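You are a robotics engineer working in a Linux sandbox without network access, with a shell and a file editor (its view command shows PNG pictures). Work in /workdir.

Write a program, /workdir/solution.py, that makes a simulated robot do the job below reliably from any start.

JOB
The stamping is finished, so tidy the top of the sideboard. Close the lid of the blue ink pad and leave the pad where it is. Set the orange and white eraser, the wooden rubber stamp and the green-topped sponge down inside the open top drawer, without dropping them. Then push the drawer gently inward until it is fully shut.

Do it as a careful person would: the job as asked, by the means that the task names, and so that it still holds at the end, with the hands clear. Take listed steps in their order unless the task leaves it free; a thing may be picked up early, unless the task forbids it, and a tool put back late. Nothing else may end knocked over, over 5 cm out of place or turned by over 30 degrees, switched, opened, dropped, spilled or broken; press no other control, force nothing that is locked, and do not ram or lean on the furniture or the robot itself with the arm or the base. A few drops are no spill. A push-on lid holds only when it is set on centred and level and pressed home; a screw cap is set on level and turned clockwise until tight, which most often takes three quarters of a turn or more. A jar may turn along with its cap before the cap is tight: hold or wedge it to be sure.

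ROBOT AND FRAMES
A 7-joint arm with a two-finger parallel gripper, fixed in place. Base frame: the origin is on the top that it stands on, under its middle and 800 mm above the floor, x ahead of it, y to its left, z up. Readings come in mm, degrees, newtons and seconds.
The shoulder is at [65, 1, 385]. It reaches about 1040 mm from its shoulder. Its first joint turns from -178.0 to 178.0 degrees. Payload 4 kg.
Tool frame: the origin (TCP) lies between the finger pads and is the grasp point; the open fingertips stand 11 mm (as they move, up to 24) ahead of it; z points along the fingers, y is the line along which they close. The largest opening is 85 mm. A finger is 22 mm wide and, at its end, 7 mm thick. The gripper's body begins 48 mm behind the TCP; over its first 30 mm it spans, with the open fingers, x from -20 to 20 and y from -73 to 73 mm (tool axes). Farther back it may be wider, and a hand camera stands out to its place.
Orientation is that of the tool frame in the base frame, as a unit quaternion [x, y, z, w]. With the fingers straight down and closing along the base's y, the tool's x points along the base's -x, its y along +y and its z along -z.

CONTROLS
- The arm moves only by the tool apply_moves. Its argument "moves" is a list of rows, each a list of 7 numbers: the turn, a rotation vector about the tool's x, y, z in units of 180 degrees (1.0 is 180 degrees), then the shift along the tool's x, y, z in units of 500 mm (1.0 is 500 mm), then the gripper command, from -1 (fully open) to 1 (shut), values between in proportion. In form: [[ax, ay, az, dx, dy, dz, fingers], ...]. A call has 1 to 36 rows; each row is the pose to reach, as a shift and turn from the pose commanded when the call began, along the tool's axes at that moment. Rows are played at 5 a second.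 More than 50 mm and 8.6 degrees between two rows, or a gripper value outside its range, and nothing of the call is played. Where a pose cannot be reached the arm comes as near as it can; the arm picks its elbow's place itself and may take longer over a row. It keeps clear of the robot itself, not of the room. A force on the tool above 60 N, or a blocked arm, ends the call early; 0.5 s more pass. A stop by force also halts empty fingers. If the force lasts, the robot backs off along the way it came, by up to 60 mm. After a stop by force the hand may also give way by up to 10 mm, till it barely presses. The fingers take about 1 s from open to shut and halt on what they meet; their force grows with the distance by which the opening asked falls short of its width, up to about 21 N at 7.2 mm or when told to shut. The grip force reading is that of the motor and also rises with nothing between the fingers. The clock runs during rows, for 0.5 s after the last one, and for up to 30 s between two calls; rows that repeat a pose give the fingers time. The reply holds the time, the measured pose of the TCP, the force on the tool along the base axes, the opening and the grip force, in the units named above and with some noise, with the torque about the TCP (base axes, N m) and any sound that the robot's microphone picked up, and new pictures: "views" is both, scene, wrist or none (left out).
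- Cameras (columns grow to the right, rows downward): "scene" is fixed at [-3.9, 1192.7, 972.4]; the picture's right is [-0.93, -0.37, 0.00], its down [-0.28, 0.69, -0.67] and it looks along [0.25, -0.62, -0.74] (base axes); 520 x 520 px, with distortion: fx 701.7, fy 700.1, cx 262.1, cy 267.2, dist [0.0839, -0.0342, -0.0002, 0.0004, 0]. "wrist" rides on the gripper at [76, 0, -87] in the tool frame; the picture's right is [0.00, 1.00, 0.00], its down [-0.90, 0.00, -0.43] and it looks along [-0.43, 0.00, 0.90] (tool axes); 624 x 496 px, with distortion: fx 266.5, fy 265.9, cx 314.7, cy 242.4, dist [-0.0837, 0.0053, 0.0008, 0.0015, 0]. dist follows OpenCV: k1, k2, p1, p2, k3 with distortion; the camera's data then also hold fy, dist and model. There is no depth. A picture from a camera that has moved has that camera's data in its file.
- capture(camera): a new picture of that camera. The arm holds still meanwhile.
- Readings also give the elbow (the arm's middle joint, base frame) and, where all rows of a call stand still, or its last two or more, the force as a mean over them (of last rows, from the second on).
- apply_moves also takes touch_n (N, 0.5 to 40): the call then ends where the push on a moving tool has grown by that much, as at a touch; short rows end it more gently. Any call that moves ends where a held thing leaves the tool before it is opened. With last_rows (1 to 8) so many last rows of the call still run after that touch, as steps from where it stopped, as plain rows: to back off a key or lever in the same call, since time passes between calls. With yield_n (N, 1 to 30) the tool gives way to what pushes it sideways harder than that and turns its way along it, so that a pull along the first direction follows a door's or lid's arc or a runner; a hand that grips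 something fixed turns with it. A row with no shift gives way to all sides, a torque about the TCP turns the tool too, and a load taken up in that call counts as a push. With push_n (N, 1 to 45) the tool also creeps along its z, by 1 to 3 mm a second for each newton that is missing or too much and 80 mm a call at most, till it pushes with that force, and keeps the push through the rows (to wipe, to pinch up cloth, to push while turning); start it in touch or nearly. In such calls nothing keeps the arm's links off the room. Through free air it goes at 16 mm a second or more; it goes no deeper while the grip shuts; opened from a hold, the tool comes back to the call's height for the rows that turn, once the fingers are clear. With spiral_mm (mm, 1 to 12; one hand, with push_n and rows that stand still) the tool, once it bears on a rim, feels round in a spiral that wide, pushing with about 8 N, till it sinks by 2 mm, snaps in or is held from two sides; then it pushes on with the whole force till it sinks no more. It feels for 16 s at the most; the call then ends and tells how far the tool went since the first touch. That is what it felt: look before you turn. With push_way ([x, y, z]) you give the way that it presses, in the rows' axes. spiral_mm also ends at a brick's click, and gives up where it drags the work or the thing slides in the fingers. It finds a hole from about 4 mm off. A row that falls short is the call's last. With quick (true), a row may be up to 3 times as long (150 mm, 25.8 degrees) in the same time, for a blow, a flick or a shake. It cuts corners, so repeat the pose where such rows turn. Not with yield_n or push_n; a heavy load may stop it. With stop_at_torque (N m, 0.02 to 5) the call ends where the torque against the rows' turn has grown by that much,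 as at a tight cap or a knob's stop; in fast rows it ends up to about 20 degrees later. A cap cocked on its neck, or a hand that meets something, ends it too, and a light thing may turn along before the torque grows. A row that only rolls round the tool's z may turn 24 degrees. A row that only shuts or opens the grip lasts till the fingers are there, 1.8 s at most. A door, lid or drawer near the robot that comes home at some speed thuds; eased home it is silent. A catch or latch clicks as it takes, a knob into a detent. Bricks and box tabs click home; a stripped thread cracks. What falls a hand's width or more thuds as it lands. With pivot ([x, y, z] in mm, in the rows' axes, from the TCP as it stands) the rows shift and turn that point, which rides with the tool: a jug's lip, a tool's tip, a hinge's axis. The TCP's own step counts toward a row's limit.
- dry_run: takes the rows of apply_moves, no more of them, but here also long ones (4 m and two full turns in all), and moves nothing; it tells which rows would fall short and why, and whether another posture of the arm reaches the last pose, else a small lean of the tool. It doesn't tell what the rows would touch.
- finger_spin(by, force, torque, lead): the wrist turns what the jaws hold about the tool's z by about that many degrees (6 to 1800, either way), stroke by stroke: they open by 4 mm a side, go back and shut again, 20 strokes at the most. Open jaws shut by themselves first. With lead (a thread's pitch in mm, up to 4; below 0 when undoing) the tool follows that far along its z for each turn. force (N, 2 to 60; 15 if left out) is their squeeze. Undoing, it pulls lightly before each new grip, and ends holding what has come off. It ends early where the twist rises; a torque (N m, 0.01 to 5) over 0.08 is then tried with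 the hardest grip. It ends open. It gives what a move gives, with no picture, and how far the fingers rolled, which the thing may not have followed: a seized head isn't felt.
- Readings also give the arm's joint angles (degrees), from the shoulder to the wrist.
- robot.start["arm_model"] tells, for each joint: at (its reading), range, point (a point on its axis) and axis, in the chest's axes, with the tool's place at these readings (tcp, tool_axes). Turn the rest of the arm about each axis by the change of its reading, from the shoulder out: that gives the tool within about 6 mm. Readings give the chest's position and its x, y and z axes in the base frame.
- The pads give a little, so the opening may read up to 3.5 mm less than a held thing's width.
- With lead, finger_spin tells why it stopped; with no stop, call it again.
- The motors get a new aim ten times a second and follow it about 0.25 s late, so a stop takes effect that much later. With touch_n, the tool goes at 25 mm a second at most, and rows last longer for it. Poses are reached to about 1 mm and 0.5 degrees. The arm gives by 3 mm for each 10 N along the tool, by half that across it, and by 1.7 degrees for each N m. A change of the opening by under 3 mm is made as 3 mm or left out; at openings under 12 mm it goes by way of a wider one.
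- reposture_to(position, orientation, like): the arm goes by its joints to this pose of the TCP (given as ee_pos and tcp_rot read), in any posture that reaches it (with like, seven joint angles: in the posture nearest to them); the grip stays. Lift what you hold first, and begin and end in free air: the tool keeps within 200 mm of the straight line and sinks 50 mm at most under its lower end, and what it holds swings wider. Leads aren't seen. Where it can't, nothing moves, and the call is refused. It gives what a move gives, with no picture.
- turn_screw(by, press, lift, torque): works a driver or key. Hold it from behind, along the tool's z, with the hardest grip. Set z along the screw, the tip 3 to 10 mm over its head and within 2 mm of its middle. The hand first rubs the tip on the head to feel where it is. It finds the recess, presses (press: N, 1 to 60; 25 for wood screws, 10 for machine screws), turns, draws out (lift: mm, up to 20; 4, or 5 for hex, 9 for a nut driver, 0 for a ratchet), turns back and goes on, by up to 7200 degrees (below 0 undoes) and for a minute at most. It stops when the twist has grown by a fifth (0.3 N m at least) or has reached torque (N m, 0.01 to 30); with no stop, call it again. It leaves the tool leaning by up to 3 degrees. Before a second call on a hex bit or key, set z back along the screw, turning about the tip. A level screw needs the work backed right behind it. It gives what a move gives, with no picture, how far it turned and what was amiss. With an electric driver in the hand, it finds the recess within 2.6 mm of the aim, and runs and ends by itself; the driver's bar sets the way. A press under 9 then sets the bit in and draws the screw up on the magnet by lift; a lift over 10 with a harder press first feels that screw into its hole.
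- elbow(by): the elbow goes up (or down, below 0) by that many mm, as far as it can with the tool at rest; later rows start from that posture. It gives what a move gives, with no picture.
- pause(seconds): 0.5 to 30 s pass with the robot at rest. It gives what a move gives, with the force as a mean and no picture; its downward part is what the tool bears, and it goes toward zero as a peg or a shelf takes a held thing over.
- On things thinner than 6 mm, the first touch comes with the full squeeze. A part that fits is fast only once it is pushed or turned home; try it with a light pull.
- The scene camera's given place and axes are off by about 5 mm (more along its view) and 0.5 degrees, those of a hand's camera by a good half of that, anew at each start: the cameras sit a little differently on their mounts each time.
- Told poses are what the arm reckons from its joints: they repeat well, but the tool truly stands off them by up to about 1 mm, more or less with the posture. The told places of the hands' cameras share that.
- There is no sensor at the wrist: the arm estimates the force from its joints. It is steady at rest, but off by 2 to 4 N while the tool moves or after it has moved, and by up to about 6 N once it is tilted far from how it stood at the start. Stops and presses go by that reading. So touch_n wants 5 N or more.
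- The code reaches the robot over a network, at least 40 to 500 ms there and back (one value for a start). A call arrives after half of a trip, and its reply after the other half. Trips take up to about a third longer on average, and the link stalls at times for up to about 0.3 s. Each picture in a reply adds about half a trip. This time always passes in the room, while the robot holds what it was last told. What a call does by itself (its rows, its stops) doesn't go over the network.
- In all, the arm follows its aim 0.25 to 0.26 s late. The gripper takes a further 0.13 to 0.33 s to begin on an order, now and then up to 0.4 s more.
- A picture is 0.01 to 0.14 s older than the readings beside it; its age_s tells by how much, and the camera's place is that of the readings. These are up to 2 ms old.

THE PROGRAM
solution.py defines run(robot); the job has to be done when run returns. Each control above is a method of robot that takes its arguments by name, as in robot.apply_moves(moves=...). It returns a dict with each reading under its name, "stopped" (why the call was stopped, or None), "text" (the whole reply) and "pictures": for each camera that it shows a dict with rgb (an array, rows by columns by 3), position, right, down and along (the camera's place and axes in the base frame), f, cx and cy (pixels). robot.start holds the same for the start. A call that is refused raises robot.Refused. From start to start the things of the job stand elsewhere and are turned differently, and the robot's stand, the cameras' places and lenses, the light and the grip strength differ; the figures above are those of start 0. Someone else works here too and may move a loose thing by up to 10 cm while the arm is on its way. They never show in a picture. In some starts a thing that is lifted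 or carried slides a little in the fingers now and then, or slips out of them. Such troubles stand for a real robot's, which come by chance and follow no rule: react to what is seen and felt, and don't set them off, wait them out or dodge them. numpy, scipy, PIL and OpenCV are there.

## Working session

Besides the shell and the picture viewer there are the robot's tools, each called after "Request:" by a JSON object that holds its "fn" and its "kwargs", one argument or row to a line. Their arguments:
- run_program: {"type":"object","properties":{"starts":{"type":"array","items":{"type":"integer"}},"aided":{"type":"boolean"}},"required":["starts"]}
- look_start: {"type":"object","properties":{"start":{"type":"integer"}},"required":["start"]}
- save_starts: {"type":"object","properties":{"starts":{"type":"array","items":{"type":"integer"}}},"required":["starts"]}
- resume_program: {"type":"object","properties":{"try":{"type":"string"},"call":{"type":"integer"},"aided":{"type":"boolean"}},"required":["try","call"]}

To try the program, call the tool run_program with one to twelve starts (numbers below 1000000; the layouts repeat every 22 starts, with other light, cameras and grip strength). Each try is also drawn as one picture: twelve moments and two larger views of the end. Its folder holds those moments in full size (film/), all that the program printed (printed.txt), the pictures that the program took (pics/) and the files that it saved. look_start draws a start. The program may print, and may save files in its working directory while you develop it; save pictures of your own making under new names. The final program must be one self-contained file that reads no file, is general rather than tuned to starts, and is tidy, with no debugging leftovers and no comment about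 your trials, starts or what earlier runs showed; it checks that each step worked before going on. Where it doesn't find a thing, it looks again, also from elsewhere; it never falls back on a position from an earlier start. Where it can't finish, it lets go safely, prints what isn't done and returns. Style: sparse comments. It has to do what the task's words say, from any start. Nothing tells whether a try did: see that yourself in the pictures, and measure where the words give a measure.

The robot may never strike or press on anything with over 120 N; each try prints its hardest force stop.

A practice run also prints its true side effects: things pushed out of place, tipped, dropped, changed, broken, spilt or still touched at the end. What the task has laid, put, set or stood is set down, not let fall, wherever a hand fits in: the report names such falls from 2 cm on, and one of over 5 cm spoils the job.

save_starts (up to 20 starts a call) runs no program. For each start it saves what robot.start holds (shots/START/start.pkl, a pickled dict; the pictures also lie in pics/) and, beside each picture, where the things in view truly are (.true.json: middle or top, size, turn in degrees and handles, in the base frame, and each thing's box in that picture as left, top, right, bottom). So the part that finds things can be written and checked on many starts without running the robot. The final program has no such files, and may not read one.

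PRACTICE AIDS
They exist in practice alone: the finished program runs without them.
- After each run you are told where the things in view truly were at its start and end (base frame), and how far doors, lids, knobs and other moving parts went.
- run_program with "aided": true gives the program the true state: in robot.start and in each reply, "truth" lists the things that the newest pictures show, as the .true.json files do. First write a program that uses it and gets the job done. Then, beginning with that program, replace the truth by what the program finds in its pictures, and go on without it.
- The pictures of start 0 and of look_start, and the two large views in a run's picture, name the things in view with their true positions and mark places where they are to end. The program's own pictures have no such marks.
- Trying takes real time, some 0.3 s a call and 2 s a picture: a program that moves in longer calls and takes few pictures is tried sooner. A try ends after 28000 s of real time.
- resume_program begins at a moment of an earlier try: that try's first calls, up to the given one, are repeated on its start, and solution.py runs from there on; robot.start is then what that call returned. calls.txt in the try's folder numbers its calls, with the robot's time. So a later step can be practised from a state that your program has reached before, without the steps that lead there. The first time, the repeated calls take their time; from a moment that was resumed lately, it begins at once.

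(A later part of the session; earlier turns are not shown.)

View /workdir/view/a.png

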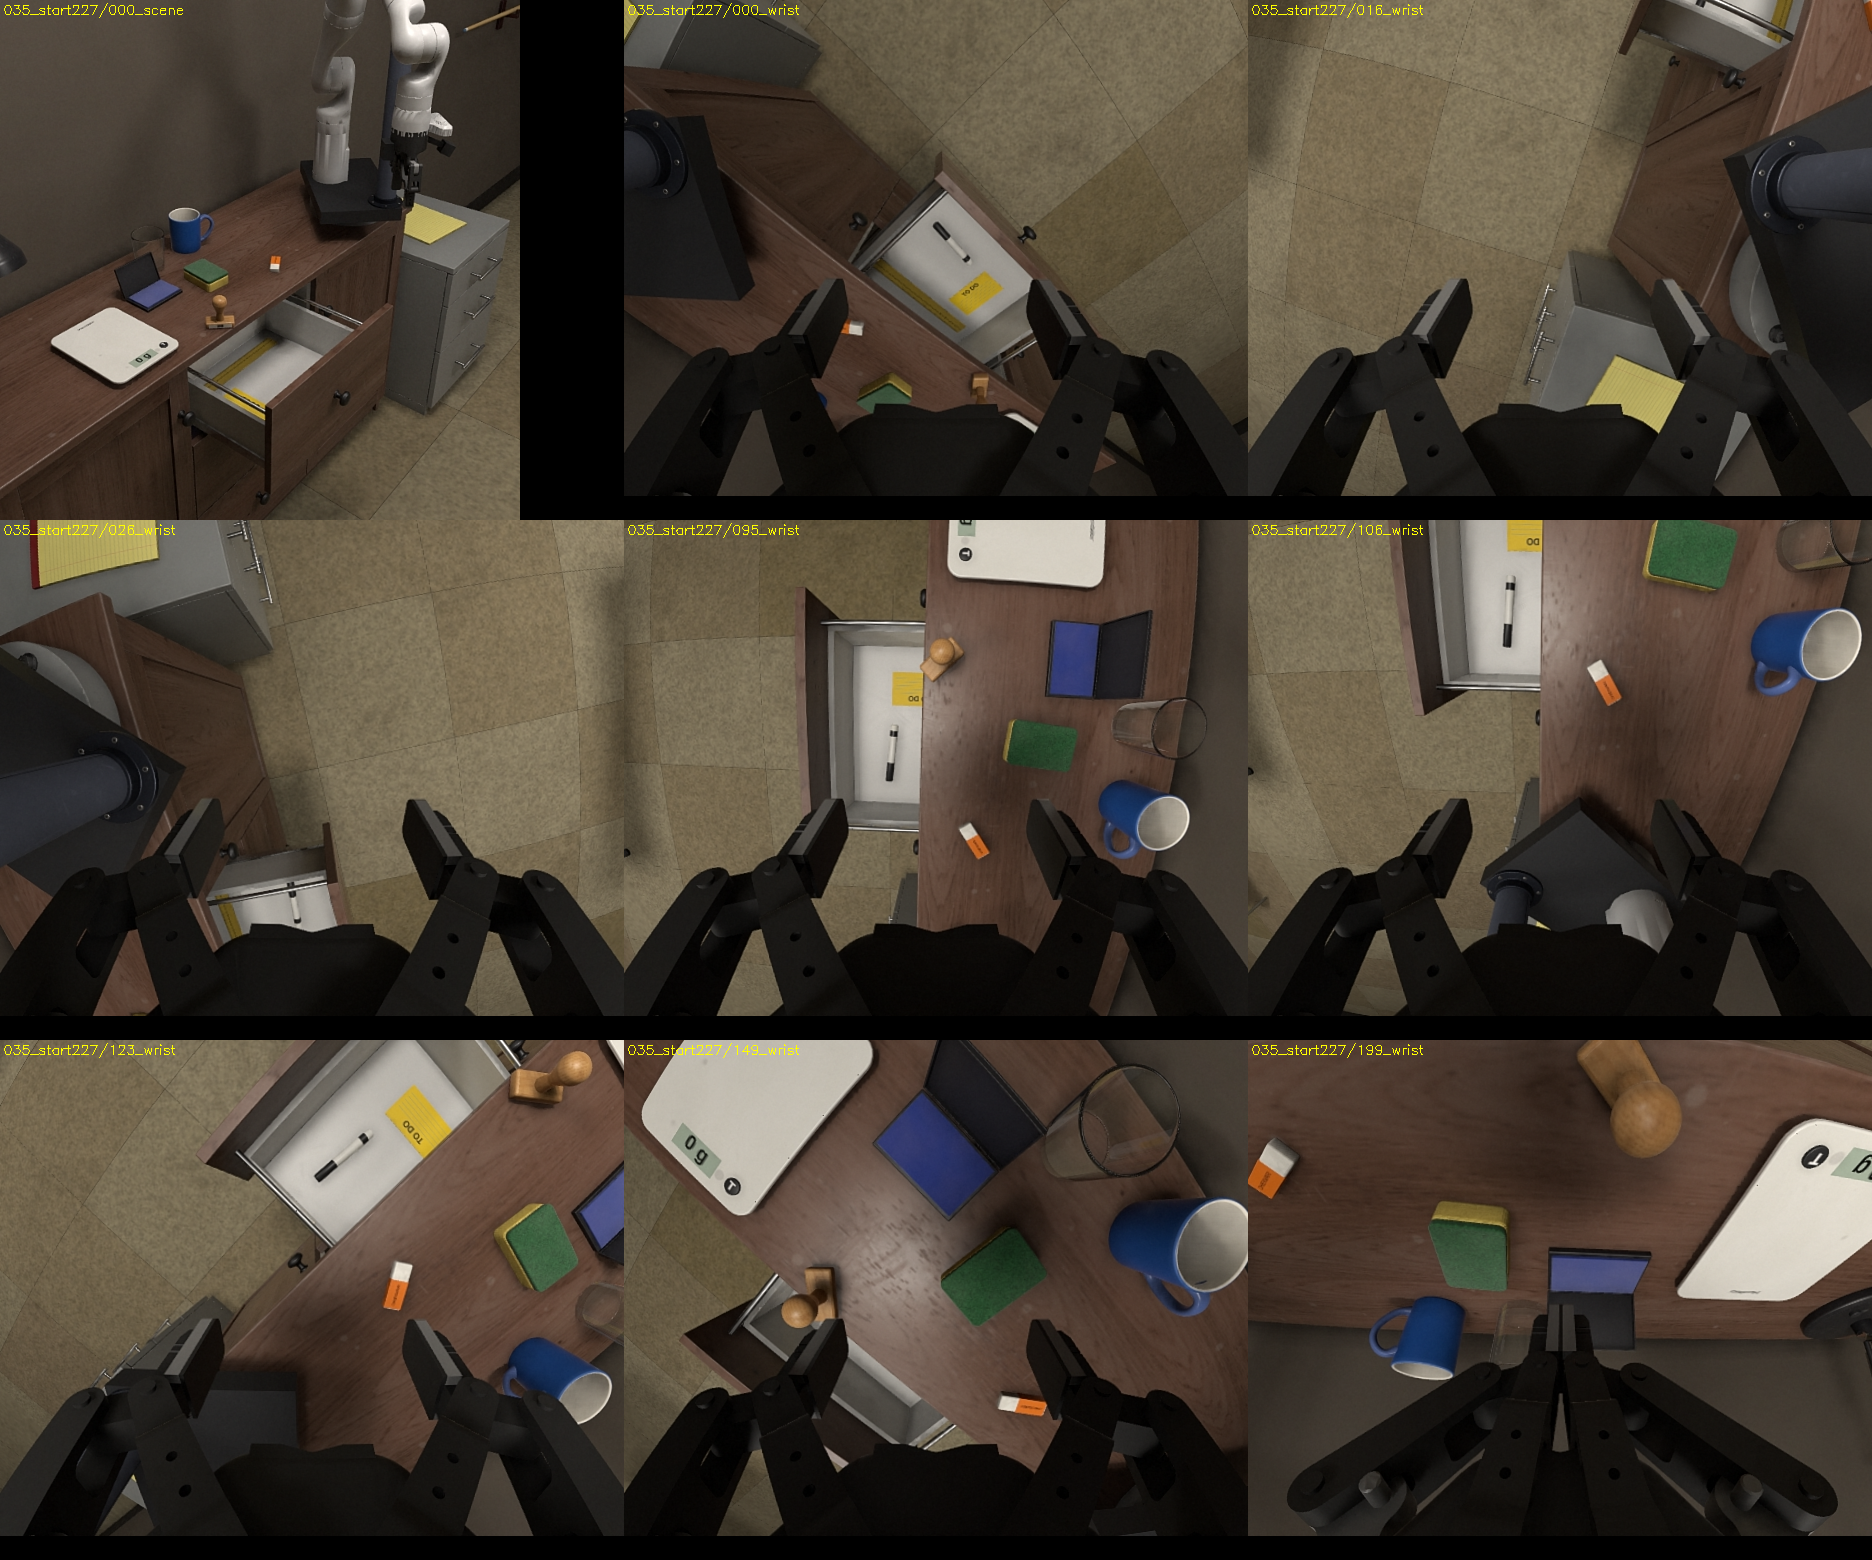

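```bash
cd /workdir; wc -l src/*.py; cat src/a_head.py src/b_vision.py
```

```text
  154 src/a_head.py
  200 src/b_vision.py
  281 src/c_things.py
  331 src/d_plan.py
   94 src/e_arm.py
  501 src/f_job.py
 1561 total
"""Tidy the sideboard: shut the ink pad, set three things down in the drawer, shut the drawer.

Lengths are in mm, angles in degrees. A tool pose is (x, y, z, yaw, pitch, roll): with pitch and
roll at zero the fingers point down and the tool's x (the camera's side) points along yaw.
"""
import contextlib
import functools
import itertools

import cv2
import numpy as np
from scipy.spatial.transform import Rotation

UP = np.array([0.0, 0.0, 1.0])
FULL_OPENING = 85.0
ROOM_FLOOR = -800.0
FAR = 3000.0

# The sideboard, in its own frame: x along the front edge of the top, from the drawer's middle,
# y outward from that edge. The drawer's y values count from the outer face of its front.
TOP_DEPTH, TOP_THICKNESS = 417.0, 25.0
SHUT_FACE = -10.0
FRONT_HALF, FRONT_THICKNESS, FRONT_TOP = 228.0, 18.0, -27.0
INSIDE_HALF, INSIDE_FRONT, INSIDE_BACK = 185.0, -30.0, -349.0
DRAWER_RIM, DRAWER_FLOOR, RAIL_TOP = -122.0, -224.0, -80.0

PAD_SIZE = (110.0, 72.0, 12.0)
HINGE_HEIGHT, LID_THICKNESS = 8.0, 7.0
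CUP_RADIUS, CUP_HEIGHT = 39.0, 93.0
SCALE_SIZE = (170.0, 220.0, 18.0)


class Setback(Exception):
    """A step did not go as planned."""


class NoWay(Setback):
    """None of the goals can be reached."""


def wrap(angle):
    return (angle + 180.0) % 360.0 - 180.0


def heading(vector):
    return np.degrees(np.arctan2(vector[1], vector[0]))


def turn(axis, angle):
    c, s = np.cos(np.radians(angle)), np.sin(np.radians(angle))
    return np.array({"x": [[1, 0, 0], [0, c, -s], [0, s, c]],
                     "y": [[c, 0, s], [0, 1, 0], [-s, 0, c]],
                     "z": [[c, -s, 0], [s, c, 0], [0, 0, 1]]}[axis])


def tool_axes(poses):
    angles = np.asarray(poses, float)[..., 3:] * (1, -1, 1) + (0, 0, 180)
    return Rotation.from_euler("ZYX", angles.reshape(-1, 3), degrees=True).as_matrix().reshape(*angles.shape, 3)


def block(x, y, z):
    return np.array(list(itertools.product(x, y, z)), float)


def drum(radius, heights, sides=12):
    angles = np.linspace(0, 2 * np.pi, sides, endpoint=False)
    return np.array([(radius * np.cos(a), radius * np.sin(a), z) for z in heights for a in angles])


def lattice(xs, ys, z):
    x, y = np.meshgrid(xs, ys)
    return np.dstack([x, y, np.full(x.shape, z)])


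def ball(radius, height):
    return np.concatenate([drum(radius * np.cos(a), [height + radius * np.sin(a)], 16)
                           for a in np.radians(np.arange(-75, 76, 25))])


def rounded(length, width, heights, cut):
    x, y = length / 2, width / 2
    return np.r_[block((-x, x), (cut - y, y - cut), heights), block((cut - x, x - cut), (-y, y), heights)]


class Frame:
    """An upright frame: an origin and a turn about the vertical."""

    def __init__(self, x, y, yaw, z=0.0):
        self.origin, self.yaw, self.axes = np.array([x, y, z], float), yaw, turn("z", yaw)

    def world(self, points):
        return np.asarray(points, float) @ self.axes.T + self.origin

    def local(self, points):
        return (np.asarray(points, float) - self.origin) @ self.axes


class Solid:
    """An upright box in a frame, grown sideways by a radius."""

    def __init__(self, frame, low, high, radius=0.0):
        self.frame, self.low, self.high, self.radius = frame, np.array(low, float), np.array(high, float), radius

    def distance(self, points):
        local = self.frame.local(points)
        x, y, z = np.moveaxis(np.maximum(self.low - local, local - self.high), -1, 0)
        side = corner_distance(x, y) - self.radius
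        return corner_distance(side, z)


def corner_distance(a, b):
    return np.where((a > 0) & (b > 0), np.hypot(a, b), np.maximum(a, b))


def post(frame, x, y, top, radius=0.0):
    """A solid that reaches all the way down, so that what clears it can also come down from above."""
    return Solid(frame, (x[0], y[0], -FAR), (x[-1], y[-1], top), radius)


def post_round(frame, points):
    return post(frame, *np.sort(points[:, :2], axis=0).T, points[:, 2].max())


# The robot's stand is a slab on a round foot, with room for low things under its edges.
BASE = Frame(0, 0, 0)
SLAB, UNDER_SLAB = Solid(BASE, (-120, -120, 59), (120, 220, 100)), post(BASE, (-120, 120), (-120, 220), 100)
ROBOT = [SLAB, post(BASE, (0,), (0,), 60, 110), post(BASE, (60,), (0,), 450, 55), post(BASE, (-75,), (180,), FAR, 35)]
ROBOT_OUTLINE = [block(*zip(SLAB.low, SLAB.high)), drum(110, (0, 60)), drum(50, (100, 400)) + (60, 0, 0),
                 drum(40, (100, 400)) + (-75, 180, 0)]


def overhung(point):
    return UNDER_SLAB.distance(np.r_[point[:2], 0]) < 10


def fingertip(opening):
    """How far the fingertips stand ahead of the TCP."""
    return np.sqrt(57.5 ** 2 - (opening / 2 - 5.5) ** 2) - 33.0


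def knuckle_reach(opening):
    return max(63.0 + 7.0 * opening / FULL_OPENING, opening / 2 + 30.0)


def finger_parts(opening):
    """Convex parts of the fingers and the palm in the tool frame."""
    half, tip, knuckle = opening / 2, fingertip(opening), knuckle_reach(opening)
    outline = [(half, tip - 37), (half + 9, tip - 35), (half + 31, tip - 48), (knuckle, -68),
               (knuckle, -92), (8, -80)]
    finger = [block((-11, 11), (half, half + 7.5), (tip - 38, tip)),
              np.array([(x, y, z) for x in (-19, 19) for y, z in outline])]
    return finger + [part * (1, -1, 1) for part in finger] + [block((-20, 20), (-38, 38), (-85, -52))]


# ---------------------------------------------------------------- pictures

NEAREST = 20.0


def least(*values):
    return np.minimum.reduce(values)


def ramp(value, width):
    return np.clip(value / width, -1.0, 1.0)


def shade(brightness):
    return np.clip(0.2 - brightness, 0.0, 1.0)


# Scores from -1 to 1, of a = log(red / green), b = log(green / blue) and the log brightness
# relative to the sideboard's wood.
COLOURS = {
    "wood": lambda a, b, _: ramp(least(a - 0.9 * b - 0.02, a - 0.05), 0.04),
    "beech": lambda a, b, v: ramp(least(b - 0.95 * a, b - 0.2, a - 0.14, a - 0.35 * b, 0.6 - a, (v + 1.2) / 8), 0.04),
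    "orange": lambda a, b, v: ramp(np.maximum(least(a - 0.42, b - 0.28 - 0.4 * shade(v)),
                                              least(np.exp(v) * np.expm1(a) - 0.55, a - b, b - 0.03, v - 0.25)), 0.05),
    "yellow": lambda a, b, _: ramp(least(b - 0.45, 0.35 * b - a, a + 0.1), 0.06),
    "green": lambda a, b, _: ramp(least(-a - 0.1, b - a - 0.3), 0.08),
    "felt": lambda a, b, _: ramp(least(-b - 0.27, a - 0.5 * b), 0.08),
    "blue": lambda a, b, _: ramp(-b - 0.25, 0.1),
    "black": lambda a, b, v: ramp(least(0.04 + 0.1 * np.clip(0.4 - v, 0, 1) - a - b, b + 0.3), 0.05),
    "white": lambda a, b, v: ramp(least(0.09 + 0.1 * shade(v) - np.hypot(a, b), (v + 1.2) / 4), 0.04),
    "grey": lambda a, b, _: np.clip((0.24 - np.hypot(a, b)) / 0.04, 0.0, 1.0),
    "glossy white": lambda a, b, v: ramp(least(0.12 - np.hypot(a, b), (v - 0.8) / 4), 0.04),
    "lining": lambda a, b, v: ramp(np.maximum(least(0.075 - np.hypot(a, b), v / 4), b - 0.6), 0.04),
}


def log_colours(rgb):
    logs = np.log(cv2.GaussianBlur(rgb.astype(np.float32), (0, 0), 0.8) + 4.0)
    clipped_red = np.float32(0.12) * ((rgb[..., 0] > 248) & (rgb[..., 1] < 200))
    return logs[..., 0] - logs[..., 1] + clipped_red, logs[..., 1] - logs[..., 2], logs[..., 1]


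def white_point(rgb):
    """The colour cast, from the brightest of the nearly neutral pixels."""
    a, b, value = log_colours(rgb)
    neutral = (np.hypot(a - 0.04, b - 0.06) < 0.22) & (rgb.max(axis=2) < 250)
    if not neutral.any():
        return 0.0, 0.0
    bright = neutral & (value >= np.percentile(value[neutral], 92))
    return float(np.median(a[bright])), float(np.median(b[bright]))


def sample(image, pixels):
    pixels = np.asarray(pixels, np.float32)
    return cv2.remap(image, pixels[..., 0], pixels[..., 1], cv2.INTER_LINEAR)


class View:
    """A picture without distortion, with its camera and the pixels that show the room."""

    def __init__(self, picture, white, shift=(0.0, 0.0, 0.0), hidden=(), zoom=1.0):
        self.axes = np.array([picture[key] for key in ("right", "down", "along")], float)
        self.position = np.array(picture["position"], float) + np.asarray(shift) @ self.axes
        rgb = np.asarray(picture["rgb"])
        fx, fy = picture["f"], picture.get("fy", picture["f"])
        lens = np.array([[fx, 0, picture["cx"]], [0, fy, picture["cy"]], [0, 0, 1]])
        self.size = np.round(np.array(rgb.shape[1::-1]) * 1.2 * zoom).astype(int)
        self.focal, self.centre = fx * zoom, self.size / 2.0
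        ideal = np.array([[self.focal, 0, self.centre[0]], [0, self.focal, self.centre[1]], [0, 0, 1]])
        lookup = cv2.initUndistortRectifyMap(lens, np.array(picture.get("dist", [0] * 5), float), None, ideal,
                                             tuple(self.size), cv2.CV_32FC1)
        if zoom < 1:
            rgb = cv2.GaussianBlur(rgb, (0, 0), 0.4 / zoom)
        self.rgb = cv2.remap(rgb, *lookup, cv2.INTER_LINEAR, borderMode=cv2.BORDER_REPLICATE)
        self.clear = cv2.remap(np.ones(rgb.shape[:2], np.uint8), *lookup, cv2.INTER_NEAREST)
        self.clear[self.covered(hidden)] = 0
        a, b, value = log_colours(self.rgb)
        a, b = a - white[0], b - white[1]
        wood = (COLOURS["wood"](a, b, value) > 0.5) & (self.clear > 0)
        self.logs = a, b, value - np.median(value[wood] if wood.sum() > 200 else value)
        self.scores = {}

    def covered(self, parts):
        mask = np.zeros_like(self.clear)
        for points in parts:
            depth = (points - self.position) @ self.axes[2] - NEAREST
            ahead = depth > 0
            share = depth[ahead, None, None] / (depth[ahead, None, None] - depth[None, ~ahead, None])
            cuts = points[ahead, None] * (1 - share) + points[None, ~ahead] * share
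            if ahead.any():
                self.fill(mask, np.r_[points[ahead], cuts.reshape(-1, 3)], 1)
        return cv2.dilate(mask, np.ones((7, 7), np.uint8)) > 0

    def score(self, colour):
        if colour not in self.scores:
            self.scores[colour] = (COLOURS[colour](*self.logs) * self.clear).astype(np.float32)
        return self.scores[colour]

    def pixels(self, points):
        local = (points - self.position) @ self.axes.T
        return local[..., :2] / np.maximum(local[..., 2:], NEAREST) * self.focal + self.centre

    def point(self, pixels, height):
        """Where the rays through these pixels meet a level plane."""
        flat = (np.asarray(pixels, float) - self.centre) / self.focal
        rays = flat @ self.axes[:2] + self.axes[2]
        return self.position + rays * (height - self.position[2]) / np.minimum(rays[..., 2:], -1e-3)

    def flattened(self, grid):
        """The slopes of the log brightness over a grid of points, and which of the points are seen."""
        pixels = self.pixels(grid)
        value = sample(self.logs[2], pixels)
        return cv2.Sobel(value, -1, 1, 0) / 8, cv2.Sobel(value, -1, 0, 1) / 8, sample(self.clear, pixels)

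    def fill(self, canvas, points, value, corner=(0, 0)):
        outline = cv2.convexHull(np.round((self.pixels(points) - corner) * 8).astype(np.int32))
        cv2.fillConvexPoly(canvas, outline, value, cv2.LINE_8, 3)

    def match(self, parts):
        """Summed colour score under the parts, painted in their order, and the pixels seen of them."""
        pixels = self.pixels(np.concatenate([points for _, points in parts]))
        x0, y0 = np.maximum(pixels.min(axis=0), 0).astype(int)
        x1, y1 = np.minimum(pixels.max(axis=0) + 2, self.size).astype(int)
        if x1 <= x0 or y1 <= y0:
            return 0.0, 0.0
        colours = list(dict.fromkeys(colour for colour, _ in parts))
        labels = np.zeros((y1 - y0, x1 - x0), np.uint8)
        for colour, points in parts:
            self.fill(labels, points, colours.index(colour) + 1, (x0, y0))
        labels *= self.clear[y0:y1, x0:x1]
        scores = [self.score(colour)[y0:y1, x0:x1][labels == k + 1] for k, colour in enumerate(colours) if colour]
        return float(sum(score.sum() for score in scores)), sum(len(score) for score in scores)

    def blobs(self, colour, height, least_area):
        """Middles of the patches of a colour on a level plane, largest first."""
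        mask = cv2.morphologyEx((self.score(colour) > 0).astype(np.uint8), cv2.MORPH_OPEN, np.ones((3, 3), np.uint8))
        _, _, stats, middles = cv2.connectedComponentsWithStats(mask)
        points = self.point(middles[1:], height)
        areas = stats[1:, cv2.CC_STAT_AREA] * ((points - self.position) @ self.axes[2] / self.focal) ** 2
        return [points[k] for k in np.argsort(-areas) if areas[k] > least_area]


def climb(gain, start, steps, halvings):
    """Pattern search for a maximum."""
    best, steps = np.array(start, float), np.array(steps, float)
    value = gain(best)
    for _ in range(halvings + 1):
        for _ in range(12):
            before = value
            for step in np.diag(steps)[steps != 0]:
                for trial in (best + step, best - step):
                    result = gain(trial)
                    if result > value:
                        best, value = trial, result
                        break
            if value == before:
                break
        steps = steps / 2
    return best, value


def fit(views, paint, starts, steps, halvings=4):
    """The parameters at which paint(parameters, view) suits the views best, and how well (1 is perfect)."""
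    def gain(parameters):
        return sum(view.match(paint(parameters, view))[0] for view in views)

    rough = max((climb(gain, start, steps, 1) for start in starts), key=lambda found: found[1])[0]
    best, value = climb(gain, rough, np.array(steps) / 2, halvings - 1)
    return best, value / max(sum(view.match(paint(best, view))[1] for view in views), 60.0)


def far_first(parts, view):
    return sorted(parts, key=lambda part: -np.linalg.norm(part[1].mean(axis=0) - view.position))


def mount_shift(views, tools):
    """The hand camera's true offset along its own axes, from the edges of the open finger pads."""
    half = FULL_OPENING / 2 + 0.2
    near, far, end = 9.2, -12.8, 11.3
    edges = [((near, half + 0.6, 9), (near, half + 0.6, -23)), ((near, half + 7.3, 9), (near, half + 7.3, -23)),
             ((near, half + 2, end), (near, half + 6, end)), ((near - 3, half, end), (far + 3, half, end)),
             ((far, half, 8), (far, half, -11))]
    lines = np.array([np.linspace(*edge, 10) * (1, side, 1) for edge in edges for side in (1, -1)])
    view, (position, axes) = views[0], tools[0]
    lines = lines @ axes.T + position
    along = view.pixels(lines[:, -1]) - view.pixels(lines[:, 0])
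    normals = (along[:, ::-1] * (1, -1) / np.linalg.norm(along, axis=1, keepdims=True))[:, None]
    images = [cv2.GaussianBlur(np.log(v.rgb.astype(np.float32) + 10), (0, 0), 0.9) for v in views]

    def gain(shift):
        pixels = view.pixels(lines - shift @ view.axes)
        steps = [np.linalg.norm(sample(image, pixels + normals) - sample(image, pixels - normals), axis=-1)
                 for image in images]
        return np.sqrt(steps).mean()

    grid = block(range(-10, 11), range(-10, 11), range(-16, 17, 2))
    starts = grid[np.argsort([-gain(shift) for shift in grid])[:25]]
    return max((climb(gain, start, (0.5, 0.5, 1), 3) for start in starts), key=lambda found: found[1])[0]
```

```bash
cd /workdir; cat src/f_job.py
```

```text
# ---------------------------------------------------------------- the job

HOVER, CARRY_GAP = 150.0, 45.0
ATTEMPTS = 7


class Job:
    def __init__(self, robot):
        self.robot, self.arm = robot, Arm(robot)
        self.white, self.shift = white_point(robot.start["pictures"]["wrist"]["rgb"]), np.zeros(3)
        self.board = self.pad = self.chosen = self.held = self.lost_at = None
        self.targets, self.failed = [], []
        self.things, self.stowed = {}, {}
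        self.cups, self.scale, self.contents, self.flat = [], [], [], []

    # ---- looking

    def shot(self):
        return self.robot.capture(camera="wrist")["pictures"]["wrist"], self.arm.pose, self.arm.opening

    def view(self, shot=None, zoom=1.0):
        picture, pose, opening = shot or self.shot()
        hidden = [carried(pose, part) for part in finger_parts(opening)] + ROBOT_OUTLINE
        return View(picture, self.white, self.shift, hidden, zoom)

    def top_solids(self, without=None):
        things = {**self.things, "pad": self.pad}
        loose = [thing.solids() for name, thing in things.items() if thing and name != without]
        return [*ROBOT, self.board.wall(), *self.scale, *itertools.chain(*self.cups, *loose)]

    def drawer_solids(self):
        stowed = [thing.solids() for thing in self.stowed.values()]
        return [*self.board.solids(), *self.contents, *itertools.chain(*stowed)]

    def solids(self):
        return [UNDER_SLAB, *self.top_solids(), *self.drawer_solids()]

    def note(self, views):
        """Takes in what the views show of the top. A weak match gives way to a clearly better one."""
        for name in THINGS:
            known = name in self.things and follow(self.things[name], views)
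            if name not in self.stowed and not (known and known.quality > 0.65):
                found = find_thing(name, views, 0, self.board.on_top)
                if found and (not known or found.quality > known.quality + 0.25):
                    self.things[name] = found
        for cup in find_cups(views, self.board):
            if all(np.linalg.norm(cup[0].frame.origin - known[0].frame.origin) > 15 for known in self.cups):
                if len(views) == 1: print("new cup", cup[0].frame.origin.round())  # dev
                self.cups.append(cup)

    def look_over(self, point, height):
        self.arm.fingers(FULL_OPENING)
        self.travel(plan_vantages(point, height, self.solids())[:6])
        return self.view()

    def search(self, found, near=None):
        """Looks over the top from one place after another, until found(view) gives something."""
        base = self.board.frame.local((0, 0, 0))[0]
        along = base - np.sign(base) * np.array((400, 580, 260, 740))
        places = list(self.board.frame.world(block(along, (-90, -310), (0,))))
        places += filter(self.board.on_top, np.array([(100, 160, 0), (30, 190, 0), (110, -60, 0)], float))
        if near is not None:
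            places = sorted([near, *places], key=lambda place: np.linalg.norm((place - near)[:2]))
        for place in places:
            try:
                result = found(self.look_over(place, 230))
            except Setback:
                continue
            if result:
                return result
        return None

    def away(self, x, y, z, pitch, turned=0):
        """A pose over the sideboard with the camera facing away from the robot; x counts away from it too."""
        side = -np.sign(self.board.frame.local((0, 0, 0))[0])
        yaw = self.board.frame.yaw + 90 + side * (turned - 90)
        return unwound(np.r_[self.board.frame.world((side * x, y, z)), yaw, pitch, 0])

    def drawer_candidates(self):
        scene = self.robot.start["pictures"]["scene"]
        yield from find_sideboards(View(scene, white_point(scene["rgb"]), zoom=0.5))[:3]
        home = at_height(self.arm.pose, 360)
        for twist in (120, 40, -40, -120):
            self.arm.go([at_height(self.arm.pose, 360), np.r_[home[:3], azimuth(home) + twist, 0, 0]])
            yield from find_sideboards(self.view(zoom=0.5))[:1]

    def find_drawer(self):
        """Goes over each place where the drawer seems to be, until the hand's camera confirms one."""
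        for self.board in self.drawer_candidates():
            try:
                self.travel([self.away(-60, 90, 230, 15)], 230)
            except Setback:
                continue
            shot = self.shot()
            self.white = white_point(shot[0]["rgb"])
            view, rough = self.view(shot, 0.7), self.board.frame
            starts = [(*rough.world((x, 0, 0))[:2], rough.yaw, 200) for x in (0, -60, 60)]
            self.board, quality = fit_sideboard([view], starts, (20, 20, 4, 20))
            if quality > 0.5 and self.board.setting(view) > 0.4 and self.board.on_top((0, 0, 0)):
                return shot
        raise Setback("the open drawer was not found")

    def shots_of_top(self):
        base, shots = -abs(self.board.frame.local((0, 0, 0))[0]), []
        for ahead, pitch in ((540, 15), (370, 0)):
            self.travel([self.away(base + ahead, -170, 300, pitch)])
            shots.append(self.shot())
        return shots

    def survey(self):
        self.arm.fingers(FULL_OPENING)
        shots = [self.find_drawer()]
        self.travel([self.away(40, 90, 230, 15, turned) for turned in (165, 140, -140)])
        shots += [self.shot(), *self.shots_of_top()]
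        tools = [(picture["position"] - tool_axes(pose) @ CAMERA, tool_axes(pose)) for picture, pose, _ in shots]
        self.shift = mount_shift([View(picture, self.white) for picture, _, _ in shots], tools)
        views = [self.view(shot) for shot in shots]
        self.board = Sideboard(*np.mean([refit_sideboard(view, self.board).place for view in views[:2]], axis=0))
        self.contents, self.flat = find_contents(views[0], self.board)
        self.scale = find_scale(views, self.board)
        self.pad = find_pad(views, self.board.on_top)
        self.note(views)

    # ---- moving

    def travel(self, goals, lowest=HOVER):
        """Goes to the first of the goals that a clear way leads to, and returns its number."""
        if self.arm.flip and not self.held:
            self.right_wrist()
        return self.take_route(goals, lowest)

    def moving_points(self):
        return np.r_[hand_points(self.held.width), self.held.load] if self.held else hand_points(self.arm.asked)

    def take_route(self, goals, lowest):
        points, solids = self.moving_points(), self.solids()
        hubs = self.board.frame.world(block((-200, -100, 0, 100), (-200, -70, 60), (0,)))
        self.arm.wall = self.board.wall()
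        for number, goal in enumerate(goals):
            goal = unwound(goal, self.arm.flip)
            routes = plan_routes(self.arm.pose, goal, points, solids, lowest, hubs, self.allowed)
            for route in itertools.islice(routes, 5):
                if self.arm.can(route):
                    self.arm.go(route, 25 if self.held else 40)
                    return number
        raise NoWay("no clear way was found")

    def allowed(self, path):
        """A load stays over the furniture or close to the slab; an empty hand keeps its wrist bent."""
        room = elbow_room(path, self.board.wall())
        if not reachable(path, self.arm.flip) or room.min() < min(100, room[0] - 10):
            return False
        if not self.held:
            return bend(path).min() > 8
        points = [self.held.thing_frame(pose, 0).origin for pose in path]
        return all(self.board.on_top(point, 5) or self.board.in_drawer(point) or UNDER_SLAB.distance(point) < 90
                   for point in points)

    def right_wrist(self):
        """Turns a flipped wrist back, in the free air over the drawer."""
        x, y, z = self.away(-60, 90, 240, 0)[:3]
        outward = heading((x, y) - SHOULDER[:2])
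        self.take_route([np.r_[x, y, z, outward + self.arm.flip / 2, 0, -self.arm.flip / 9]], HOVER)
        if self.arm.flip:
            self.arm.flip_back()

    def rise(self, height=HOVER, step=25):
        if self.arm.pose[2] < height - 5:
            clear = way_out(self.arm.pose, self.moving_points())
            self.arm.move([raised(clear, 3), at_height(clear, height)], step)

    def feel_down(self, pose, early):
        """Goes down until it meets something at most early mm above the pose, and tells whether it did.

        A light touch that comes early may be the joints' friction, so it is tried again more firmly.
        """
        for force in (5, 10, 10, 10):
            before = self.arm.pose[2]
            if not self.arm.move([raised(pose, -10)], 2.0, touch=force):
                return False
            self.check_hold()
            above = self.arm.pose[2] - pose[2]
            if above < min(early, 5) or force > 5 and before - self.arm.pose[2] < 2:
                return above < early
        return False

    # ---- the lid

    def refit_pad(self, view):
        """The pad as a view shows it, whether or not it is still in its place, or None."""
        self.note([view])
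        x, y, _ = self.pad.frame.origin
        pad, quality = fit_pad([view], [(x, y, self.pad.frame.yaw, angle) for angle in (2, 30, 70, 105)], (6, 6, 6, 10))
        print("pad", round(pad.angle), round(quality, 2), end="; ")  # dev
        inked = find_pad([view], self.board.on_top)
        if inked and np.linalg.norm(inked.frame.origin - pad.frame.origin) > 10:
            return inked
        return pad if quality > 0.5 else inked

    def look_at_pad(self):
        """Looks from above the hinge, from where both sides of the lid are seen."""
        return self.refit_pad(self.look_over(self.pad.frame.world(self.pad.hinge + (0, -25, 0)), 190))

    def close_lid(self):
        known = self.pad
        self.pad = self.pad and self.look_at_pad()
        if not self.pad:
            self.pad = known
            self.pad = self.search(lambda view: find_pad([view], self.board.on_top)) or known
            self.pad = self.pad and (self.look_at_pad() or self.pad)
        if not self.pad:
            raise Setback("the ink pad was not found")
        paths = plan_lid_pushes(self.pad, self.top_solids("pad"))[:8]
        self.arm.fingers(0)
        path = paths[self.travel([at_height(path[0], HOVER) for path in paths])]
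        seen = self.refit_pad(self.view())
        if seen and np.abs(seen.frame.world(seen.hinge) - self.pad.frame.world(self.pad.hinge)).max() > 12:
            self.pad = seen
            raise Setback("the ink pad has moved")
        self.arm.go([raised(path[0], 25)], 25)
        self.arm.go([path[0]], 5, touch=10)
        self.arm.go(list(path[1:-1]), 6, smooth=True)
        pressed = self.feel_down(path[-1], 3)
        print("lid", pressed, round(self.arm.pose[2] - path[-1][2], 1), self.arm.heard)  # dev
        self.rise()
        seen = self.look_at_pad()
        self.pad = seen or self.pad
        if not pressed or seen and seen.angle > 12:
            raise Setback("the lid is not shut")
        self.pad.angle = 0

    # ---- the three things

    def drawer_area(self):
        return (35 - INSIDE_HALF, INSIDE_HALF - 35), (20, self.board.face + INSIDE_FRONT - 20), DRAWER_FLOOR

    def spots(self, grasp, kept):
        return plan_spots(grasp, self.board.frame, self.drawer_area(), self.drawer_solids(), kept, self.flat)

    def open_spots(self):
        return plan_open_spots(self.held, self.arm.pose, self.board, [UNDER_SLAB, *self.top_solids()])

    def room_for_sponge(self):
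        """The sponge comes last and is the hardest to fit in, so its place is kept free."""
        rest = THINGS["sponge"][2][0]
        grasps = [Grasp(rest, *rest.grips[0], pitch) for pitch in PITCHES[:3]]
        options = [(*self.spots(grasp, ()), grasp) for grasp in grasps]
        poses, _, grasp = max(options, key=lambda option: option[1] - option[2].cost)
        return room_for(grasp, poses[0]) if poses else []

    def grasps(self, thing, awkward=False):
        solids = self.top_solids(thing.name)
        return plan_grasps(thing, all_grasps(thing.rest, awkward), solids, self.board.wall(), self.failed)

    def plan(self, thing):
        """Grasps with their spots in the drawer; if there are none, or they keep failing, grasps without any."""
        direct = len(self.failed) not in (3, 5) and self.plan_direct(thing)[:6]
        return direct or [(grasp, []) for grasp, _ in self.grasps(thing, awkward=True)[:16]]

    def plan_direct(self, thing):
        """Grasps that also let the thing be set down in the drawer, the best first, each with its spots there."""
        grasps, per_pitch = self.grasps(thing), 5 if thing.name == "stamp" else 2
        last = thing.name == "sponge" or "sponge" in self.stowed
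        for kept in ([],) if last else (self.room_for_sponge(), []):
            tried, plans = {}, []
            for grasp, merit in grasps:
                if plans and max(plan[0] for plan in plans) > merit + 11:
                    break
                key = tuple(grasp.local.round())
                if key not in tried and sum(other[4] == key[4] for other in tried) < per_pitch:
                    tried[key] = self.spots(grasp, kept)
                spots, room = tried.get(key, ([], 0))
                plans += [(merit + room, grasp, spots)] if spots else []
            if plans:
                return [plan[1:] for plan in sorted(plans, key=lambda plan: -plan[0])]
        return []

    def look_round(self):
        """Takes in the top afresh, forgetting cups that are no longer where they were."""
        self.arm.fingers(FULL_OPENING)
        views = [self.view(shot) for shot in self.shots_of_top()]
        self.cups = []
        self.note(views)

    def search_for(self, name):
        def found(view):
            self.note([view])
            return self.things.get(name)

        if name in self.things and overhung(self.things[name].frame.origin):
            self.forget(name)
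        return self.things.get(name) or self.search(found, self.lost_at)

    def forget(self, name):
        self.lost_at = self.things.pop(name).frame.origin

    def approach(self, name):
        """Brings the open fingers round the thing, looking on the way. Returns the grasp and its spots.

        The hand shades the thing from close by, so a close look that fails is heeded only once.
        """
        doubted = False
        for _ in range(6):
            thing = self.search_for(name)
            if not thing:
                raise Setback(f"the {name} was not found")
            plans = self.plan(thing)
            if not plans:
                self.look_round()
                raise Setback(f"there is no room to take the {name}")
            self.arm.fingers(FULL_OPENING)
            grasp, spots = plans[self.travel([at_height(grasp.entry(thing.frame), HOVER) for grasp, _ in plans])]
            self.chosen, view = grasp.kind, self.view()
            thing = follow(thing, [view])
            if thing:
                self.things[name] = thing
            else:
                print(name, "not there")  # dev
                self.forget(name)
            self.note([view])
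            if not thing or grasp.gap(thing, self.top_solids(name)) < LEAST_GAP / 2:
                if thing: print(name, "tight")  # dev
                continue
            entry = grasp.entry(thing.frame)
            self.arm.fingers(grasp.opening)
            self.arm.go([at_height(entry, HOVER), raised(entry, thing.rest.size[2] - grasp.point[2] + 45)], 25)
            near = follow(thing, [self.view()])
            print(name, "q %.2f" % thing.quality, near and "%.2f %s" % (near.quality, (near.frame.origin - thing.frame.origin)[:2].round(1)), "p", grasp.local[4], "sk", grasp.skew, "w", round(grasp.width), "" if spots else (thing.frame.origin.round(), round(thing.frame.yaw), entry.round()))  # dev
            if near or doubted:
                thing = self.things[name] = near or thing
                entry = grasp.entry(thing.frame)
                self.arm.go([at_height(entry, self.arm.pose[2]), entry, grasp.pickup(thing.frame)], 5, touch=10)
                if doubted or follow(thing, [self.view()]):
                    return grasp, spots
            print(name, "doubted")  # dev
            doubted = True
            self.rise()
        raise Setback(f"the {name} could not be approached")

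    def holding(self):
        if self.held.rest.firm:
            return -9 < self.arm.opening - self.held.width < (5 if self.targets else 25)
        return self.arm.grip > 2

    def check_hold(self):
        if self.held and not self.holding():
            raise Setback("the grip is empty")

    def take(self, name):
        grasp, spots = self.approach(name)
        self.arm.fingers(grasp.squeeze)
        print(name, "grip", self.arm.opening, self.arm.grip)  # dev
        self.held, self.targets = grasp, list(spots)
        if not self.holding():
            self.release()
            raise Setback(f"the {name} is not in the grip")
        del self.things[name]
        self.rise(grasp.local[2] + CARRY_GAP, 10)
        self.check_hold()

    def release(self):
        self.arm.fingers(min(max(self.held.release, self.arm.opening + 14), FULL_OPENING))
        self.held = None
        self.rise(self.arm.pose[2] + 40, 8)
        self.rise(110)

    def set_down(self, poses):
        """Sets the held thing down by one of these poses, which is then used up. Returns the thing's frame."""
        height = self.held.local[2] + CARRY_GAP
        try:
            pose = poses.pop(self.travel([at_height(pose, height) for pose in poses], height))
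        except NoWay:
            poses.clear()
            raise
        self.check_hold()
        self.arm.go([raised(pose, 35)], 10, touch=15)
        self.check_hold()
        if not self.feel_down(pose, 25):
            raise Setback("it did not come to rest where the floor should be")
        print("down", self.board.frame.local(pose[:3])[:2].round(), round(wrap(pose[3] - self.board.frame.yaw)), round(self.arm.pose[2] - pose[2], 1), self.arm.opening, self.arm.grip)  # dev
        frame = self.held.thing_frame(self.arm.pose, pose[2] - self.held.local[2])
        self.release()
        return frame

    def see_in_drawer(self, name):
        """Looks into the drawer, from up to three places, and tells whether the thing lies there."""
        for x, y in ((-30, 90), (-30, 190), (80, 60)):
            view = self.look_over(self.board.frame.world((x, y, 0)), 130)
            found = name in self.stowed and follow(self.stowed[name], [view])
            found = found or find_thing(name, [view], DRAWER_FLOOR, self.board.in_drawer)
            if found:
                self.stowed[name] = found
                print(name, "in drawer", self.board.frame.local(found.frame.origin)[:2].round(), round(found.quality, 2))  # dev
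                return True
        return False

    def stow(self, name):
        if not self.held and name not in self.things and self.lost_at is not None:
            self.note([self.look_over(self.lost_at, 200)])
        if not self.held and name not in self.things and self.see_in_drawer(name):
            return
        if not self.held:
            self.take(name)
        rest = self.held.rest
        if not self.targets:
            self.things[name] = Thing(name, rest, self.set_down(self.open_spots()))
            raise Setback(f"the {name} does not go into the drawer as it was held")
        self.stowed[name] = Thing(name, rest, self.set_down(self.targets))
        if not self.see_in_drawer(name):
            felt = self.stowed.pop(name)
            if self.search_for(name):
                raise Setback(f"the {name} is still on the top")
            self.stowed[name] = felt

    # ---- the drawer

    def pushed_to(self, pose=None):
        return self.board.frame.local(carried(self.arm.pose if pose is None else pose, np.array([PUSHER]))[0])[1]

    def push_home(self, path):
        """Pushes slowly to the end stop, and harder only while the catch has not been heard."""
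        for part, step in ((path[1:-1][:2], 4), (path[3:-1], 8)):
            stopped = len(part) and self.arm.move(list(part), step, smooth=True)
            if stopped:
                raise Setback(stopped)
        for force in (12, 17, 22):
            stopped = self.arm.move([path[-1]], 1.5, touch=force)
            print("drawer", bool(stopped), round(self.pushed_to(), 1), self.arm.heard, self.arm.force)  # dev
            if "click" in self.arm.heard:
                break
        if not stopped or self.pushed_to() > SHUT_FACE + (20 if "click" in self.arm.heard else 8):
            raise Setback("the drawer did not come home")

    def shut_drawer(self):
        self.arm.fingers(0)
        paths = list(plan_drawer_push(self.board))
        path = paths[self.travel([at_height(path[0], 90) for path in paths], 90)]
        self.arm.go([path[0]], 20)
        try:
            self.push_home(path)
        finally:
            self.board.face = np.clip(self.pushed_to(), SHUT_FACE, self.board.face)
            behind = [pose for pose in path if self.pushed_to(pose) > self.board.face + 40]
            back = behind[-1] if behind else path[0]
            self.arm.move([back, at_height(back, 120)], 20)

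    # ---- setbacks

    def recover(self):
        """Notes whether the thing is still in the fingers, and gets clear."""
        self.failed.append(self.chosen)
        self.arm.wait(0.5)
        if self.held and not self.holding():
            self.held, self.lost_at = None, self.arm.pose[:3]
        with contextlib.suppress(self.robot.Refused):
            self.arm.raise_elbow()
            self.rise(self.held.local[2] + CARRY_GAP if self.held else HOVER)

    def let_go(self):
        """Sets what is still held down on the top, or failing that lowers it until it rests on something."""
        try:
            self.set_down(self.open_spots())
        except (Setback, self.robot.Refused):
            self.recover()
            if self.held and self.arm.move([at_height(self.arm.pose, DRAWER_FLOOR)], 4, touch=6):
                self.release()

    def attempt(self, step, *arguments):
        """Tries a step until it works. Returns what stood in its way, or None."""
        self.failed, self.lost_at = [], None
        for _ in range(ATTEMPTS):
            try:
                return step(*arguments)
            except (Setback, self.robot.Refused) as setback:
                trouble = str(setback)
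                print("SETBACK", step.__name__, *arguments, trouble[:200], self.arm.pose.round(), self.arm.opening)  # dev
            self.recover()
        if self.held:
            self.let_go()
        return trouble


def run(robot):
    job = Job(robot)
    trouble = job.attempt(job.survey)
    if trouble:
        print(f"Nothing is done: {trouble}.")
        return
    print("survey", job.board.frame.origin[:2].round(), round(job.board.frame.yaw, 1), round(job.board.face), len(job.things), len(job.cups), job.shift.round(1))  # dev
    troubles = {"closing the lid": job.attempt(job.close_lid)}
    # What is left on the top gets a second turn, with the other things out of its way.
    for names in (THINGS, job.things):
        for name in list(names):
            troubles[f"putting the {name} away"] = job.attempt(job.stow, name)
    troubles["shutting the drawer"] = "things are left on the top" if job.things else job.attempt(job.shut_drawer)
    print("elbow", round(float(job.arm.closest)))  # dev
    for step, trouble in troubles.items():
        if trouble:
            print(f"Not done: {step} ({trouble}).")
```

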